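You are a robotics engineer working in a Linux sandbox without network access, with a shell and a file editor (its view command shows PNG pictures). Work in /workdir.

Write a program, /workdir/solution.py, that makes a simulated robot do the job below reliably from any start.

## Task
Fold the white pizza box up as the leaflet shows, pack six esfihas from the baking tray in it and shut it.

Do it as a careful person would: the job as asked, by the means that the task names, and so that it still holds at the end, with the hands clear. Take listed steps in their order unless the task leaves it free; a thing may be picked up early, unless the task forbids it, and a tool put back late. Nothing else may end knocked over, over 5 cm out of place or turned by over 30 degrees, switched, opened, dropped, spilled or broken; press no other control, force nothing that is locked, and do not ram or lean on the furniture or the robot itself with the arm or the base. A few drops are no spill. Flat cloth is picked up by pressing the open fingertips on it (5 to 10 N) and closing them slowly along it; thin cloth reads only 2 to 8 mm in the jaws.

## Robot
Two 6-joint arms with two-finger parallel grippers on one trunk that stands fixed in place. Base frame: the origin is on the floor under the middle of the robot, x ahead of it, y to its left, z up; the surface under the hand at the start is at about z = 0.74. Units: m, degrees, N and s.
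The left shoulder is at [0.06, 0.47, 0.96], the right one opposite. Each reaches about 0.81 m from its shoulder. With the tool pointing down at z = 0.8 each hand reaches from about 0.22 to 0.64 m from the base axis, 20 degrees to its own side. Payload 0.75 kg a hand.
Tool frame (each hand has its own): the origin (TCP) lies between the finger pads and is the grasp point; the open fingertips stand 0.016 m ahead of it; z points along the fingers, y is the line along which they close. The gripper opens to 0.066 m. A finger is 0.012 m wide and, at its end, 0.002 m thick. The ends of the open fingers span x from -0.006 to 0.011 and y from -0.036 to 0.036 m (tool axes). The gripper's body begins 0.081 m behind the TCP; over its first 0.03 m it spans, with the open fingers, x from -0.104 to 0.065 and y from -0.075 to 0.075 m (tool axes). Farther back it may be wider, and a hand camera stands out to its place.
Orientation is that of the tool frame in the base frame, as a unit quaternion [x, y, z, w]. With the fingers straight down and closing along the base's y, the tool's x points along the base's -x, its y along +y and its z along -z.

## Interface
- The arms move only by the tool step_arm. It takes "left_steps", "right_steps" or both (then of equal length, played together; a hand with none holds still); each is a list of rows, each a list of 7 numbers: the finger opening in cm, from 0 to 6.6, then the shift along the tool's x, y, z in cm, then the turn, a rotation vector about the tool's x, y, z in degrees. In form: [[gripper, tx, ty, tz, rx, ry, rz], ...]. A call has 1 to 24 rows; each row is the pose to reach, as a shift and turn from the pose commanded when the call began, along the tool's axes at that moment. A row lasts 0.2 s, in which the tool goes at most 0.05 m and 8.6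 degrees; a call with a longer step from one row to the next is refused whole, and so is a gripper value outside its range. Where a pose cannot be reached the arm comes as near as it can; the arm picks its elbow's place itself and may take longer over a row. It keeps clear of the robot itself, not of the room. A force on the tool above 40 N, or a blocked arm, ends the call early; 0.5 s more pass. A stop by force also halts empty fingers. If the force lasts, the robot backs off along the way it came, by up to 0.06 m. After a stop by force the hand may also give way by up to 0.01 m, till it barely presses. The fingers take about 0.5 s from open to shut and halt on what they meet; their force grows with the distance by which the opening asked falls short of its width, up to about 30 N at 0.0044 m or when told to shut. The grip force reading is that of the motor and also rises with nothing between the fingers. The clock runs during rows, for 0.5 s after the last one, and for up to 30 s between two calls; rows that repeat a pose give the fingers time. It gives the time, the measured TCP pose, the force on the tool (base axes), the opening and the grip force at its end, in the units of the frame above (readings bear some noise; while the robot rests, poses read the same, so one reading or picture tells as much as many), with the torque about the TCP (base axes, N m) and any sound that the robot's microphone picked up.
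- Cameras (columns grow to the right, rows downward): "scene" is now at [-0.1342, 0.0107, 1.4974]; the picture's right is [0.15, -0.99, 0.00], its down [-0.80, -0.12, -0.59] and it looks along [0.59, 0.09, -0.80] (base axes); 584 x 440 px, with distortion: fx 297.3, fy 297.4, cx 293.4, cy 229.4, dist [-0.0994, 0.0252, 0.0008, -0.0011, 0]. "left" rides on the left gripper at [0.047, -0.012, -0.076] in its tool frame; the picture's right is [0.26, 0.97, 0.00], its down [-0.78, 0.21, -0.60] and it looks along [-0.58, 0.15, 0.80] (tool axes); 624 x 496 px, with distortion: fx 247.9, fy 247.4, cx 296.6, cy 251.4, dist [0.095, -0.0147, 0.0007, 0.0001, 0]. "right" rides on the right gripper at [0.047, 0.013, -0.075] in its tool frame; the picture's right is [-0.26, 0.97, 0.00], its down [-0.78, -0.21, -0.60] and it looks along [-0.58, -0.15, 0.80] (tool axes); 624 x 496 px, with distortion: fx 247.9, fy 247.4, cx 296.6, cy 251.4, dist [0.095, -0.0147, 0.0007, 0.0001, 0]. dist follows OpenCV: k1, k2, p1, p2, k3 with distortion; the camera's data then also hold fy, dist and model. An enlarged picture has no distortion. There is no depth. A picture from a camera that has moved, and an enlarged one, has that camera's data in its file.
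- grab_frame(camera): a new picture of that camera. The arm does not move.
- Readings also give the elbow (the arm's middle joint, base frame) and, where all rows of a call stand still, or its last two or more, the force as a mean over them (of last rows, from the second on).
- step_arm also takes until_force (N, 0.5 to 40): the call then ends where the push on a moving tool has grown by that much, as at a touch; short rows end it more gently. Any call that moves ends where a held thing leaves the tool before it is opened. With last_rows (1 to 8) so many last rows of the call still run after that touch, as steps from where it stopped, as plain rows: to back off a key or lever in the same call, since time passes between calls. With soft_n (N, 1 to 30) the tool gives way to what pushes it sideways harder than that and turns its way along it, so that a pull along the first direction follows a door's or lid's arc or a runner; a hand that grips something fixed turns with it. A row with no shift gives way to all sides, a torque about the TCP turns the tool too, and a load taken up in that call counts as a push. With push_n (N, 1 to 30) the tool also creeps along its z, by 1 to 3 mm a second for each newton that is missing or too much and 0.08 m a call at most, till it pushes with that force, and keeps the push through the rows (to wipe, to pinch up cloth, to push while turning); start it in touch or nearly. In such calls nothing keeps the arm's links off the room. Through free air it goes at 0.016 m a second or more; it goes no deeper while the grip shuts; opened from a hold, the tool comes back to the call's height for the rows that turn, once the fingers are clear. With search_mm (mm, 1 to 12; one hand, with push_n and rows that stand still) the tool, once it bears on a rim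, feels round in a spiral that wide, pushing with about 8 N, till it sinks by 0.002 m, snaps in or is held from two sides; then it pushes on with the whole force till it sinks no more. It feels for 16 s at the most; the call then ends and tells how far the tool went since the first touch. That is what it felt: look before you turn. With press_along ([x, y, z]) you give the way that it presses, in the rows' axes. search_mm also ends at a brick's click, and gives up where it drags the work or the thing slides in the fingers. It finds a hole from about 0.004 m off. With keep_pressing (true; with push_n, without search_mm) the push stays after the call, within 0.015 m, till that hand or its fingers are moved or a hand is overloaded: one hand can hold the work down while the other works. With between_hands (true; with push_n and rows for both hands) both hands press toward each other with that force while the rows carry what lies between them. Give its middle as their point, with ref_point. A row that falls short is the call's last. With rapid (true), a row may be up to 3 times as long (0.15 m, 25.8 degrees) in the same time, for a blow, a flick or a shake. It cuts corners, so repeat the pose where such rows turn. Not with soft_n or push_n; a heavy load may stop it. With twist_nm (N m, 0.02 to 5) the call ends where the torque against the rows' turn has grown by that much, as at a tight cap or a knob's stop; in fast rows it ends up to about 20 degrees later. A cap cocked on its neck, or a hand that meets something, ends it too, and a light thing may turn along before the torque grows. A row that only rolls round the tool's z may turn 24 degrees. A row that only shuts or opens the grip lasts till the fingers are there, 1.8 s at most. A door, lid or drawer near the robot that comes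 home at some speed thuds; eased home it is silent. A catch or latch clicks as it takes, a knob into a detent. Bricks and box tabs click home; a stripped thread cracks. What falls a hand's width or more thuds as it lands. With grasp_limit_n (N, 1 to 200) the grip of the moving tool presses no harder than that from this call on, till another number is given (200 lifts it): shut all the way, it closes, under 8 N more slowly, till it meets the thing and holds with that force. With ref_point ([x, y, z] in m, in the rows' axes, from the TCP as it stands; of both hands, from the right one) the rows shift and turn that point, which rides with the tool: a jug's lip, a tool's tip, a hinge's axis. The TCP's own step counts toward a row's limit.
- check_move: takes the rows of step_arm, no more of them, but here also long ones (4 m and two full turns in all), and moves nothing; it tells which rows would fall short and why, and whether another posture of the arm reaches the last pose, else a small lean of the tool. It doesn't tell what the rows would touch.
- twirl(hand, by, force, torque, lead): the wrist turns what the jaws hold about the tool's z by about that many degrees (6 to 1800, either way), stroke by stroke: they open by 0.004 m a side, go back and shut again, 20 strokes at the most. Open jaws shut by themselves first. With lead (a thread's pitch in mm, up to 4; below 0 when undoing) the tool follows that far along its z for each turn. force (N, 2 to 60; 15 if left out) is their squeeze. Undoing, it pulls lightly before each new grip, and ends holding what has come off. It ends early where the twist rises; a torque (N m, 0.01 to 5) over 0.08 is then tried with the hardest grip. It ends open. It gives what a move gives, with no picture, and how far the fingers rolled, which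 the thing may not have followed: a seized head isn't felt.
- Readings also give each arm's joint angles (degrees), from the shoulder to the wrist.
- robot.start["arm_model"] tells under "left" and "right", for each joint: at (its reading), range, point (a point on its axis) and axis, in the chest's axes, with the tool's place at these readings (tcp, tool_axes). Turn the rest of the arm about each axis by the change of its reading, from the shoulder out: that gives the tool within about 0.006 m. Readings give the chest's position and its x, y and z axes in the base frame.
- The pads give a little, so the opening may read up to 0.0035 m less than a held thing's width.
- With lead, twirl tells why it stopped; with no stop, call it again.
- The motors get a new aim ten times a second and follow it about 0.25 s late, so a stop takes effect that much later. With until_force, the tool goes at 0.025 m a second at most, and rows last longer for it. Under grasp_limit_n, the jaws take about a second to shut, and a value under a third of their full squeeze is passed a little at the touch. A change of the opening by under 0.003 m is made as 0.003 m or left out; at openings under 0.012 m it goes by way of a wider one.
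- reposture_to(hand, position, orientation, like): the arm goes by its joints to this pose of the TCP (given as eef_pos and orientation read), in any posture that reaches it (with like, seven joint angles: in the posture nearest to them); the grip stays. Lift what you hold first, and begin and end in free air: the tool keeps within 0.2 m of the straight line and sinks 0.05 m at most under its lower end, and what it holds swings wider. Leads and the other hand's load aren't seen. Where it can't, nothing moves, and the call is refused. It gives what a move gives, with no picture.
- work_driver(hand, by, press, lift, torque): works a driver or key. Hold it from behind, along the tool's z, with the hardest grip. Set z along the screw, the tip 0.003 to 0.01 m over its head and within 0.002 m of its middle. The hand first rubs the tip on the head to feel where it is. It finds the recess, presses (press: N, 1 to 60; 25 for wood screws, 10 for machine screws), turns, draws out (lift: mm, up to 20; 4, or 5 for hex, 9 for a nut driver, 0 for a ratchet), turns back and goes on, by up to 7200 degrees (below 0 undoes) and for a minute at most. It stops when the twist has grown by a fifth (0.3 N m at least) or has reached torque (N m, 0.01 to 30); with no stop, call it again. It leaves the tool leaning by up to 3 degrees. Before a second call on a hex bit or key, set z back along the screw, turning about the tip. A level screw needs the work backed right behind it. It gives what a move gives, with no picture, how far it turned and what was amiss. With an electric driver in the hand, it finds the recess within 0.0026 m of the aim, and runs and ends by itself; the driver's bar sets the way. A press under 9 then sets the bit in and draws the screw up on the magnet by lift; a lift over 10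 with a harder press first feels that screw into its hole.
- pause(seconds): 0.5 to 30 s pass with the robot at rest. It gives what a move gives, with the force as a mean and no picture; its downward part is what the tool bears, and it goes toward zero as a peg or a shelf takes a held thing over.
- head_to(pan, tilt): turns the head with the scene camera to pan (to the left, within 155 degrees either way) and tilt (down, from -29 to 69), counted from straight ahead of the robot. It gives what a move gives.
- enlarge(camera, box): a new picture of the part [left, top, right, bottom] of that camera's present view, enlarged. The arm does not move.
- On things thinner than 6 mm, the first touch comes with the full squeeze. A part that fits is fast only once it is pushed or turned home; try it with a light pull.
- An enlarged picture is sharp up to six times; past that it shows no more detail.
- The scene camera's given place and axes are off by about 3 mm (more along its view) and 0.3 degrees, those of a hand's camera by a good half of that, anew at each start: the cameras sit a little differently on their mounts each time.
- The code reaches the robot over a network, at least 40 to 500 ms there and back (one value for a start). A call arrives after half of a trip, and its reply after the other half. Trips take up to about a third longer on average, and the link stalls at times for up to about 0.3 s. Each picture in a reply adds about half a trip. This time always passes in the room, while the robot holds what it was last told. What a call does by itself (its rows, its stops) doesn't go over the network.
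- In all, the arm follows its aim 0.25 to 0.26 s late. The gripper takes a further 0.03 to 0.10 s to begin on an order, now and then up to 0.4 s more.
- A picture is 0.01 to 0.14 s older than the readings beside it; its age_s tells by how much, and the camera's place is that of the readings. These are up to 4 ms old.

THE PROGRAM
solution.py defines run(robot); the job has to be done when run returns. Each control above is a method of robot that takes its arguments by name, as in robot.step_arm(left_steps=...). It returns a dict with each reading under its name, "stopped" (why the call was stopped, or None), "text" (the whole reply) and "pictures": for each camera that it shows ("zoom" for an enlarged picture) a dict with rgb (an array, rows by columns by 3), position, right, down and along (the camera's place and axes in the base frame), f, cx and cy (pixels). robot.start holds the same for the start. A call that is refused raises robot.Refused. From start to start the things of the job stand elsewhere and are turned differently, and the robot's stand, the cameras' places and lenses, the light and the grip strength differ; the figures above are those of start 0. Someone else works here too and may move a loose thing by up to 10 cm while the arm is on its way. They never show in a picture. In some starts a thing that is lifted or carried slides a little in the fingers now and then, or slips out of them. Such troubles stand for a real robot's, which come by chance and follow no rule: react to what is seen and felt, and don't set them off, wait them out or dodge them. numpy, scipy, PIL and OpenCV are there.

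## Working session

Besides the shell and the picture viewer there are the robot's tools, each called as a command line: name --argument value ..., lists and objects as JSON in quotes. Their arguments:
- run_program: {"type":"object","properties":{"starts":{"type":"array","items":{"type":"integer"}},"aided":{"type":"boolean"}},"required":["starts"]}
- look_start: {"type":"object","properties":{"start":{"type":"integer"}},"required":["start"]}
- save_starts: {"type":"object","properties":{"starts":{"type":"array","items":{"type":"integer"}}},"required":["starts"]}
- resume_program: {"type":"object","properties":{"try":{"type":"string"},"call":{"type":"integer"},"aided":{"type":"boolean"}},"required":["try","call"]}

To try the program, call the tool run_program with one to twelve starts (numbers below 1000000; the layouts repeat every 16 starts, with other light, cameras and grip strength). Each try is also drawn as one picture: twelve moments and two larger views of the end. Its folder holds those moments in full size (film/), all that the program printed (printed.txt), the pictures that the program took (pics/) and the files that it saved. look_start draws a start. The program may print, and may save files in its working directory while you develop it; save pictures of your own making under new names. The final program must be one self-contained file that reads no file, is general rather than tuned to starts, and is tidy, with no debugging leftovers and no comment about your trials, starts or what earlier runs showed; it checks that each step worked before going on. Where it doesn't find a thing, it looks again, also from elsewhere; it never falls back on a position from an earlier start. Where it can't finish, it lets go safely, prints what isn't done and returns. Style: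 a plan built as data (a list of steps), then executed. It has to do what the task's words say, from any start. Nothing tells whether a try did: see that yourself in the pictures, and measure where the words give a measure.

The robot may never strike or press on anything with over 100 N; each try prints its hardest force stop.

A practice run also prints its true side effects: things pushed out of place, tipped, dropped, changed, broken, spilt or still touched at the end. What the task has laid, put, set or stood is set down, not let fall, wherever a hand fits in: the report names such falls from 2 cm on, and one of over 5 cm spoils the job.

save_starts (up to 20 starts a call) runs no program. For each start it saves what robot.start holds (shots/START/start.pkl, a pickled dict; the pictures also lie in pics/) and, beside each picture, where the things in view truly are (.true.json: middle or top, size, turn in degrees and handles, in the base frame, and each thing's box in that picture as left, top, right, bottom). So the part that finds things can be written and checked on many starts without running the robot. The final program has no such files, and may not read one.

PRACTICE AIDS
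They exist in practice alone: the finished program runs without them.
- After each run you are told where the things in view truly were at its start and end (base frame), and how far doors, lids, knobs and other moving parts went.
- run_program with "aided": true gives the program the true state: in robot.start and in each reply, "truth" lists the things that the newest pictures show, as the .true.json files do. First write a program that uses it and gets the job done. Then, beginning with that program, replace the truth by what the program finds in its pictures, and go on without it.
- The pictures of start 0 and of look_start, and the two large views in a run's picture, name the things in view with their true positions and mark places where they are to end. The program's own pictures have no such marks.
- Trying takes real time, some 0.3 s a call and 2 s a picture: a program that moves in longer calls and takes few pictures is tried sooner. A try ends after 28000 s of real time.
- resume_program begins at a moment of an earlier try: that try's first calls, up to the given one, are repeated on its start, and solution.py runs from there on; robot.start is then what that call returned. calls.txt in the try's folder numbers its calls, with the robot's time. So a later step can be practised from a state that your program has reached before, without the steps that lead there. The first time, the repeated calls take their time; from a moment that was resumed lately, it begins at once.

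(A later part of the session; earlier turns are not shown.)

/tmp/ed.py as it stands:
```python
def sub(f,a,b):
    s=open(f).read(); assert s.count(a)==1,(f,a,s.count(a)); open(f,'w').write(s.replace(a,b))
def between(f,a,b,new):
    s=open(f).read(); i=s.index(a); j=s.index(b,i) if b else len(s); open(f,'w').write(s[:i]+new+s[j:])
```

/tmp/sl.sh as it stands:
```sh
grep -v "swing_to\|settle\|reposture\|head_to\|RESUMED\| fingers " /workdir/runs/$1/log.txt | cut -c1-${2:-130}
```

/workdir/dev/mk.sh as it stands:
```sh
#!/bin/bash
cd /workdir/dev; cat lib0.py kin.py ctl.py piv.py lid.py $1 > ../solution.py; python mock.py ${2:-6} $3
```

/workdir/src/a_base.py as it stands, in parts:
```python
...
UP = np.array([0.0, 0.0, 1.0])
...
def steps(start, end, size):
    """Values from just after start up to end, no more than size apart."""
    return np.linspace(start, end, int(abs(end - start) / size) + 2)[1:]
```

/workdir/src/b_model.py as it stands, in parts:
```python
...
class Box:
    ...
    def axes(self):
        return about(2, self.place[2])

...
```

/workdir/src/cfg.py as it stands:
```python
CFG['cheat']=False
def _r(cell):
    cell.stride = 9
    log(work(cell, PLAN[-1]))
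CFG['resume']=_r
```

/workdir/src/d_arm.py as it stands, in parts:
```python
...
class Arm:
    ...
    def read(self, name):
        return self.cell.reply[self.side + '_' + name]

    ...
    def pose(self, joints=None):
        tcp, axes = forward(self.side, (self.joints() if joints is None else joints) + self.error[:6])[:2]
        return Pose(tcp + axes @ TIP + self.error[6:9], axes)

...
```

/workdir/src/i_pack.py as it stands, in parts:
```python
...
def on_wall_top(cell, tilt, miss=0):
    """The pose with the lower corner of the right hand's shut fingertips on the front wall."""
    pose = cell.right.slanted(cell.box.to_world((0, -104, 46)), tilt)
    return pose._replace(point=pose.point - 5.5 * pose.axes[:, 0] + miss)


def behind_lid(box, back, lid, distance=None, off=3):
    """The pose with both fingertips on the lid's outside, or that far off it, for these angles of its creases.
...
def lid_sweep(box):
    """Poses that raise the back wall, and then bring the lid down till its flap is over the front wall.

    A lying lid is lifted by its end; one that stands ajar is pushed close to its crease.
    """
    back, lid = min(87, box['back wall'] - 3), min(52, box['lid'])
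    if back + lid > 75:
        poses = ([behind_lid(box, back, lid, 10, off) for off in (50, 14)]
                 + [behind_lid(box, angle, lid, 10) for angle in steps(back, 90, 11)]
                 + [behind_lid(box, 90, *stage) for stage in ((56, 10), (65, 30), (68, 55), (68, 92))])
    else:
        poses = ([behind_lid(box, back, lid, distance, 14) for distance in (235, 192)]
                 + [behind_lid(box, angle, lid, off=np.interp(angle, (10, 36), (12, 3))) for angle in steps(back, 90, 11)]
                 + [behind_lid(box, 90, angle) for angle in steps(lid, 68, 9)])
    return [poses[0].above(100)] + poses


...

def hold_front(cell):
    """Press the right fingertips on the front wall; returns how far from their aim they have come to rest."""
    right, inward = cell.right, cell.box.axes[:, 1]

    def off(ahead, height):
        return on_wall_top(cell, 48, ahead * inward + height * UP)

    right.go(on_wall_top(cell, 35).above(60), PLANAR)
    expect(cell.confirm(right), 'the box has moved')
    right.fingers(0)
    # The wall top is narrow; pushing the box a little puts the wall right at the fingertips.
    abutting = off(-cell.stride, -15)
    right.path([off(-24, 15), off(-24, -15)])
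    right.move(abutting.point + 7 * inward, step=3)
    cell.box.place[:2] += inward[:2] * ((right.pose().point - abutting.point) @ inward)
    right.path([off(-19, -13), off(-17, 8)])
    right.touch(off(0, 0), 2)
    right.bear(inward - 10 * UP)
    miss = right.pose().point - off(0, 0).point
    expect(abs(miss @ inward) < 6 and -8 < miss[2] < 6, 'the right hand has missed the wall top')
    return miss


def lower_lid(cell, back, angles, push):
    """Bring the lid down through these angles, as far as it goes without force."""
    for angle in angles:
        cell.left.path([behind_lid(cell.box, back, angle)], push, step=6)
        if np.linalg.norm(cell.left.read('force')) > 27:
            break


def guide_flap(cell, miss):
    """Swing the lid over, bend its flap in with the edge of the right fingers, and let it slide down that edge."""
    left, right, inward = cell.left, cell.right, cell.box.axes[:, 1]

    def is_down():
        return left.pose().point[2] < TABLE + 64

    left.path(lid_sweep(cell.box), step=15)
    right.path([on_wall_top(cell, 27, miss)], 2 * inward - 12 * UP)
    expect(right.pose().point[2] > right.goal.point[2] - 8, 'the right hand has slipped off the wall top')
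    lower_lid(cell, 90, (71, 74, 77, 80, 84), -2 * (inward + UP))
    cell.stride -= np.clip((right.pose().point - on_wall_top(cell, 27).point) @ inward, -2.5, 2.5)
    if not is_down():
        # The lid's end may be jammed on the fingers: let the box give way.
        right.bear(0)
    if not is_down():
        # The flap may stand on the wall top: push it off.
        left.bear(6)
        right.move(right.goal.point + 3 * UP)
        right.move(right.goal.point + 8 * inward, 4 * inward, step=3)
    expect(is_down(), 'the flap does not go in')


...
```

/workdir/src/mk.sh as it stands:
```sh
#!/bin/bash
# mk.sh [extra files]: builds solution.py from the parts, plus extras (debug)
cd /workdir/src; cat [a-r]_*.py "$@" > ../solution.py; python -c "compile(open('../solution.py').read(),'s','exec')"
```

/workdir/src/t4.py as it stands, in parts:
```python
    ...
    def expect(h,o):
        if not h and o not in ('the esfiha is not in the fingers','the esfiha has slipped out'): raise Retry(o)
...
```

resume_program --try "110_start1" --call 1003 --aided true

```text
start 1: the program ran to its end; ended at 1948 s after 165 calls; force stops 1, the hardest at 40 N; side effects: none; picture: runs/115_start1/film.png
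truly, at the start (base frame, m): white pizza box middle [0.351, 0.308, 0.741], turned -6.0 degrees; esfiha middle [0.427, -0.12, 0.753], turned 131.0 degrees; white pizza box inside top [0.351, 0.31, 0.743], turned -6.0 degrees; esfiha middle [0.467, -0.049, 0.753], turned 81.0 degrees; esfiha middle [0.324, 0.031, 0.753], turned -119.0 degrees; esfiha middle [0.356, -0.08, 0.753], turned 31.0 degrees; esfiha middle [0.284, -0.04, 0.753], turned -69.0 degrees; esfiha middle [0.396, -0.009, 0.753], turned -19.0 degrees; white pizza box right side middle [0.474, 0.296, 0.741], turned to 0.0 degrees (shut 90.0, open 0.0); white pizza box right front ear middle [0.46, 0.166, 0.741], turned to 0.0 degrees (shut 90.0, open 0.0); white pizza box front wall middle [0.338, 0.181, 0.741], turned to -0.0 degrees (shut 90.0, open 0.0); white pizza box wall top middle [0.336, 0.156, 0.741], turned to 0.0 degrees (shut 90.0, open 0.0); white pizza box right back ear middle [0.486, 0.423, 0.741], turned to 0.0 degrees (shut 90.0, open 0.0); leaflet middle [0.682, 0.249, 0.873], turned -84.0 degrees; white pizza box inner wall middle [0.333, 0.132, 0.741], turned to 0.0 degrees (shut 90.0, open 0.0); white pizza box back wall middle [0.364, 0.436, 0.741], turned to -0.0 degrees (shut 90.0, open 0.0)
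truly, at the end (base frame, m): white pizza box inside top [0.38, 0.221, 0.743], turned -20.0 degrees; white pizza box back wall middle [0.416, 0.321, 0.763], turned to 87.2 degrees (shut 90.0, open 0.0)
truly, parts that move: white pizza box right side turns from 90 (shut) to 0 (open) degrees: 0 at the start, 0 to 91.4 on the way, 91 at the end; white pizza box right front ear turns from 90 (shut) to 0 (open) degrees: 0 at the start, 0 to 90 on the way, 89.6 at the end; white pizza box front wall turns from 90 (shut) to 0 (open) degrees: -0 at the start, -0 to 90.6 on the way, 89.3 at the end; white pizza box wall top turns from 90 (shut) to 0 (open) degrees: 0 at the start, 0 to 91.4 on the way, 90.7 at the end; white pizza box right back ear turns from 90 (shut) to 0 (open) degrees: 0 at the start, 0 to 89.4 on the way, 89.4 at the end; white pizza box inner wall turns from 90 (shut) to 0 (open) degrees: 0 at the start, 0 to 88.4 on the way, 88.4 at the end; white pizza box back wall turns from 90 (shut) to 0 (open) degrees: -0 at the start, -0 to 90.6 on the way, 87.2 at the end; white pizza box lid flap turns from 90 (shut) to 0 (open) degrees: 55.2 at the start, 55 to 88.8 on the way, 84.9 at the end
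done calls 163 real 236 f=85 nW=90 l=95 fW=90 nbe=89 bw=87 fbe=89 fs=91 wt=91 iw=88 fw=89 nfe=90 ns=90 ffe=90
```

```bash
bash /tmp/sl.sh 115_start1
```

```text
STEP shut_lid call 2 real 1
 confirm right True 8 pic 3 t 1692 place 340 224 -10 d -0.5 1.6 -0.6  
   10 hold_front r @ -0 -122 36 e 1 1 1 F -3 -5 3 g 0.0 26N  box 340 223 -10  
   11 hold_front r @ -2 -114 34 e 0 -1 -1 F -4 -8 3 g 0.0 25N  box 343 235 -10  
   12 hold_front r @ -2 -120 60 e -0 2 2 F 1 4 -5 g 0.0 26N  box 343 235 -10  
   13 touch r @ -3 -106 57 e -1 -1 -1 F -3 -10 2 g 0.0 26N  box 343 235 -10  
   16 touch r @ -1 -107 48 e 1 0 2 F -5 -10 7 g 0.0 26N  box 343 237 -10  
   17 bear r @ -1 -112 43 e 0 -5 -5 F -0 1 7 g 0.0 26N  box 343 237 -10  
   18 guide_flap l @ 0 279 142 e 1 263 59 F 6 4 -4 g 50.0 0N l=8 box 343 237 -10  
   19 guide_flap l @ -1 74 117 e 1 54 35 F 2 0 5 g 50.0 0N l=27 bw=91 box 343 233 -10  
   20 guide_flap l @ -2 23 82 e -1 1 -0 F -0 2 3 g 50.0 0N l=68 box 342 231 -10  
   21 guide_flap r @ -8 -120 13 e -8 -15 -29 F -5 -11 2 g 0.0 26N  box 342 231 -10  
again: the right hand has slipped off the wall top
   22 shut_lid l @ -1 32 98 e 0 0 0 F -0 -0 -4 g 50.0 0N l=59 bw=88 box 342 231 -10  
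   23 shut_lid r @ -9 -134 25 e -1 -0 0 F 5 11 -5 g 0.0 26N  box 342 231 -10  
   24 shut_lid r @ -8 -243 50 e 1 1 0 F 3 7 -3 g 0.0 25N nbe=89 fbe=89 box 342 231 -10  
   25 shut_lid l @ 1 163 120 e 0 -0 1 F -4 -2 1 g 50.0 0N l=34 bw=46 box 342 231 -10  
 LID 34 pic 5 t 1742 place 340 231 -11 d -2.3 0.8 -1.0 bw=42 l=39 f=58 BAD bw 42/46 nW 95/91 l 39/34
STEP shut_lid call 34 real 56
 confirm right True 40 pic 7 t 1753 place 340 232 -11 d -1.8 1.7 -1.0  BAD nW 95/91 l 39/34
   42 hold_front r @ -2 -121 39 e 1 2 4 F -1 -2 4 g 0.0 23N  box 342 231 -10  
   43 hold_front r @ -3 -114 35 e 1 -1 -0 F -4 -9 2 g 0.0 23N  box 345 243 -10  
   44 hold_front r @ -3 -121 62 e 1 2 4 F 2 5 -5 g 0.0 23N  box 345 244 -10  
   45 touch r @ -4 -107 58 e -0 -1 -0 F -3 -9 3 g 0.0 24N  box 345 244 -10  
   48 touch r @ -2 -109 47 e 2 -1 1 F -4 -10 7 g 0.0 23N  box 346 246 -10  
   49 bear r @ -3 -114 41 e -1 -5 -6 F 1 1 7 g 0.0 24N  box 346 246 -10  
again: the right hand has missed the wall top
   51 let_go r @ -7 -146 83 e -0 1 0 F 4 9 -3 g 12.9 0N  box 344 248 -11  
 LID 60 pic 9 t 1782 place 342 248 -11 d -1.6 0.4 -0.6  BAD bw 42/46 l 38/34
STEP shut_lid call 60 real 84
 confirm right True 66 pic 11 t 1791 place 343 249 -11 d -1.0 1.6 -0.5  BAD l 38/34
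   68 hold_front r @ -1 -121 38 e 0 2 3 F -1 -2 3 g 0.0 26N  box 344 248 -11  
   69 hold_front r @ -2 -114 34 e 0 -1 -1 F -4 -10 3 g 0.0 26N  box 347 260 -11  
   70 hold_front r @ -2 -120 60 e -0 3 2 F 0 3 -5 g 0.0 26N  box 347 260 -11  
   71 touch r @ -2 -107 57 e -0 -1 -1 F -4 -10 2 g 0.0 25N  box 347 260 -11  
   73 touch r @ -4 -107 49 e -0 0 3 F -5 -11 7 g 0.0 25N  box 347 262 -10  
   74 bear r @ -5 -112 44 e -1 -5 -5 F 0 0 8 g 0.0 26N  box 347 262 -10  
   75 guide_flap l @ -1 42 73 e 0 26 -9 F 6 2 -4 g 50.0 0N l=69 bw=91 fw=91 box 347 261 -10  
   76 guide_flap l @ -3 18 83 e -2 1 0 F 4 1 -3 g 50.0 0N  box 347 261 -10  
   77 guide_flap r @ -5 -110 45 e 0 -1 3 F -4 -11 17 g 0.0 25N f=71 l=68 box 347 261 -10  
   78 lower_lid l @ -1 14 80 e 0 2 1 F -2 8 7 g 49.8 0N f=78 l=72 box 347 261 -10  
   79 lower_lid l @ -1 10 76 e 1 4 1 F -0 9 8 g 50.0 0N f=80 l=74 box 347 261 -10  
   80 lower_lid l @ -1 10 76 e 1 7 5 F -3 15 22 g 50.0 0N  box 347 261 -10  
   81 lower_lid l @ -1 10 76 e 1 8 11 F -1 2 4 g 50.3 2N fw=89 box 347 261 -10  ['stopped in row 2 (left hand): the force on the t
again: stopped in row 2 (left hand): the force on the tool passed its limit at 40 N (the readings are from after the stop); the co
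   82 shut_lid l @ 1 20 91 e 1 0 0 F -0 -1 -5 g 50.0 0N f=76 l=76 bw=89 box 347 261 -10  
   83 shut_lid r @ -4 -124 59 e 1 1 2 F 6 15 -4 g 0.0 26N f=56 l=70 box 347 261 -10  
   84 shut_lid r @ -7 -233 83 e 1 2 1 F 3 9 -3 g 0.0 26N bw=85 fbe=89 box 347 261 -10  
   85 shut_lid l @ 2 158 120 e -1 0 1 F -4 -3 1 g 50.0 0N l=44 bw=51 fbe=87 box 347 261 -10  
 LID 94 pic 13 t 1838 place 346 262 -11 d -1.3 1.1 -0.9 bw=52 l=42 f=55 
STEP shut_lid call 94 real 140
 MOVE
 confirm left True 98 pic 15 t 1846 place 346 262 -11 d -1.2 1.1 -0.9  
 hover fs 102 0 +1 +1 98 pic 15 t 1846 place 346 262 -11 d -1.2 1.1 -0.9  
   99 move_box l @ 99 0 18 e -0 1 -0 F 0 -0 3 g 31.7 0N ffe=90 box 347 261 -10  
   100 move_box l @ 99 -0 18 e -0 1 -0 F -1 2 1 g 1.9 33N  box 347 261 -10  
   102 move_box l @ 99 1 19 e -2 0 0 F -8 6 5 g 1.9 33N  box 379 200 -20  
   103 move_box l @ 99 -0 71 e -0 -0 -1 F -0 -0 -5 g 31.9 0N  box 379 200 -20  
 LID 109 pic 17 t 1862 place 378 200 -20 d -1.5 0.8 -0.6  
STEP shut_lid call 109 real 162
 confirm right True 115 pic 19 t 1870 place 377 202 -20 d -2.1 1.9 -0.6  
   117 hold_front r @ -2 -122 37 e 2 1 2 F -2 -5 3 g 0.0 25N  box 379 200 -20  
   118 hold_front r @ -4 -114 34 e -0 -1 -1 F -4 -8 3 g 0.0 25N  box 383 211 -20  
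   119 hold_front r @ -5 -120 60 e -1 3 2 F 2 3 -5 g 0.0 24N  box 383 211 -20  
   120 touch r @ -4 -107 57 e -1 -1 -1 F -3 -8 3 g 0.0 26N  box 383 211 -20  
   122 touch r @ -5 -107 49 e -1 0 2 F -4 -7 7 g 0.0 25N  box 384 212 -20  
   123 bear r @ -6 -112 43 e -1 -5 -5 F 1 1 10 g 0.0 25N  box 384 212 -20  
   124 guide_flap l @ -2 29 78 e -0 13 -4 F 7 -1 -4 g 50.5 0N l=70 bw=91 fw=90 box 383 212 -20  
   125 guide_flap l @ -2 18 83 e -0 2 1 F 6 0 -4 g 50.5 0N  box 383 212 -20  
   126 guide_flap r @ -5 -111 45 e -0 -0 3 F -5 -11 18 g 0.0 25N f=66 l=68 box 383 212 -20  
   127 lower_lid l @ -1 16 81 e 1 5 3 F 0 8 9 g 50.5 0N f=72 l=70 box 383 212 -20  
   128 lower_lid l @ -1 11 77 e 1 4 1 F 1 7 8 g 50.3 0N f=78 l=74 box 383 212 -20  
   129 lower_lid l @ -1 11 76 e 1 8 6 F -1 11 16 g 50.3 0N  box 383 212 -20  
   130 lower_lid l @ -1 11 75 e 2 9 10 F 1 9 14 g 50.5 1N  box 383 212 -20  
   131 lower_lid l @ -1 6 68 e 1 6 10 F 0 13 22 g 50.5 0N f=85 l=79 box 383 212 -20  
   132 bear r @ -1 -111 45 e 4 -1 0 F 1 3 1 g 0.0 25N  box 383 212 -20  
   133 bear l @ -1 7 68 e 0 0 0 F -1 0 9 g 50.7 1N f=83 box 383 212 -20  
   134 guide_flap r @ -5 -112 45 e -0 -1 -2 F 3 5 -5 g 0.0 25N f=81 l=80 fw=89 box 383 212 -20  
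   135 guide_flap r @ -9 -102 52 e -4 5 5 F -6 -14 2 g 0.0 25N f=89 l=85 box 385 216 -20  
again: the flap does not go in
   136 shut_lid l @ -2 13 83 e -0 1 -1 F -0 0 -4 g 50.5 0N  box 385 216 -20  
   137 shut_lid r @ -9 -115 65 e 0 1 0 F 7 12 -3 g 0.0 25N  box 385 216 -20  
   138 shut_lid r @ -9 -226 89 e 1 0 -1 F 4 7 -2 g 0.0 25N bw=86 box 385 216 -20  
   139 shut_lid l @ -1 154 119 e -0 1 -0 F -6 -2 2 g 50.5 0N nbe=89 fbe=89 box 385 216 -20  
 LID 148 pic 21 t 1922 place 387 218 -20 d 1.6 2.5 -0.3 bw=85 l=86 f=86 BAD nbe 85/89
STEP press_lid call 148 real 220
 confirm left True 152 pic 23 t 1928 place 384 217 -20 d -1.2 1.8 -0.3  BAD fbe 84/89
   153 lower_lid l @ -4 14 60 e -3 2 -6 F 1 2 5 g 50.3 0N l=88 box 385 216 -20  
   154 lower_lid l @ -3 13 53 e -1 3 -6 F -2 2 5 g 50.3 0N f=87 l=92 box 385 216 -20  
   155 lower_lid l @ -2 13 49 e -1 3 -5 F -5 4 5 g 50.5 0N l=95 box 385 216 -20  
   156 lower_lid l @ -2 13 48 e -1 3 0 F -7 6 14 g 50.5 0N  box 385 216 -20  
   157 press_lid l @ -4 8 148 e -2 -2 -0 F 1 -0 -4 g 50.5 0N f=85 box 386 216 -20  
 LID 163 pic 25 t 1943 place 387 218 -20 d 0.9 2.5 -0.4 bw=86 l=96 f=55 BAD nbe 85/89
True
```

```bash
cd /workdir/src; python - <<'E'
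exec(open('/tmp/ed.py').read())
sub('i_pack.py', 'def hold_front(cell):', '''def footing(cell, tilt, leeway):
    """How far the right fingertips are from their aim on the wall top; a later landing allows for their slip."""
    miss = cell.right.pose().point - on_wall_top(cell, tilt).point
    slip = miss @ cell.box.axes[:, 1]
    cell.stride -= np.clip(slip, -2, 2)
    expect(abs(slip - 0.3) < leeway and abs(miss[2]) < 10, 'the right hand has slipped off the wall top')
    return miss


def hold_front(cell):''')
sub('i_pack.py', '''    miss = right.pose().point - off(0, 0).point
    expect(abs(miss @ inward) < 6 and -8 < miss[2] < 6, 'the right hand has missed the wall top')
    return miss
''', '''    return footing(cell, 48, 2.7)
''')
sub('i_pack.py', '''    expect(right.pose().point[2] > right.goal.point[2] - 8, 'the right hand has slipped off the wall top')
    lower_lid(cell, 90, (71, 74, 77, 80, 84), -2 * (inward + UP))
    cell.stride -= np.clip((right.pose().point - on_wall_top(cell, 27).point) @ inward, -2.5, 2.5)
''', '''    footing(cell, 27, 7)
    lower_lid(cell, 90, (71, 74, 77, 80, 83), -2 * (inward + UP))
''')
sub('i_pack.py', "read('force')) > 27:", "read('force')) > 25:")
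sub('i_pack.py', '''                 + [behind_lid(box, angle, lid, off=np.interp(angle, (10, 36), (12, 3))) for angle in steps(back, 90, 11)]
''', '''                 + [behind_lid(box, a, lid, off=np.interp(a, (10, 36), (12, 3))) for a in steps(back, 90, 11)]
''')
E
echo "CFG['cheat']=False" > cfg.py
./mk.sh z_debug.py; cp -r /workdir/src /workdir/src_bak_1245
```

```text
(no output)
```

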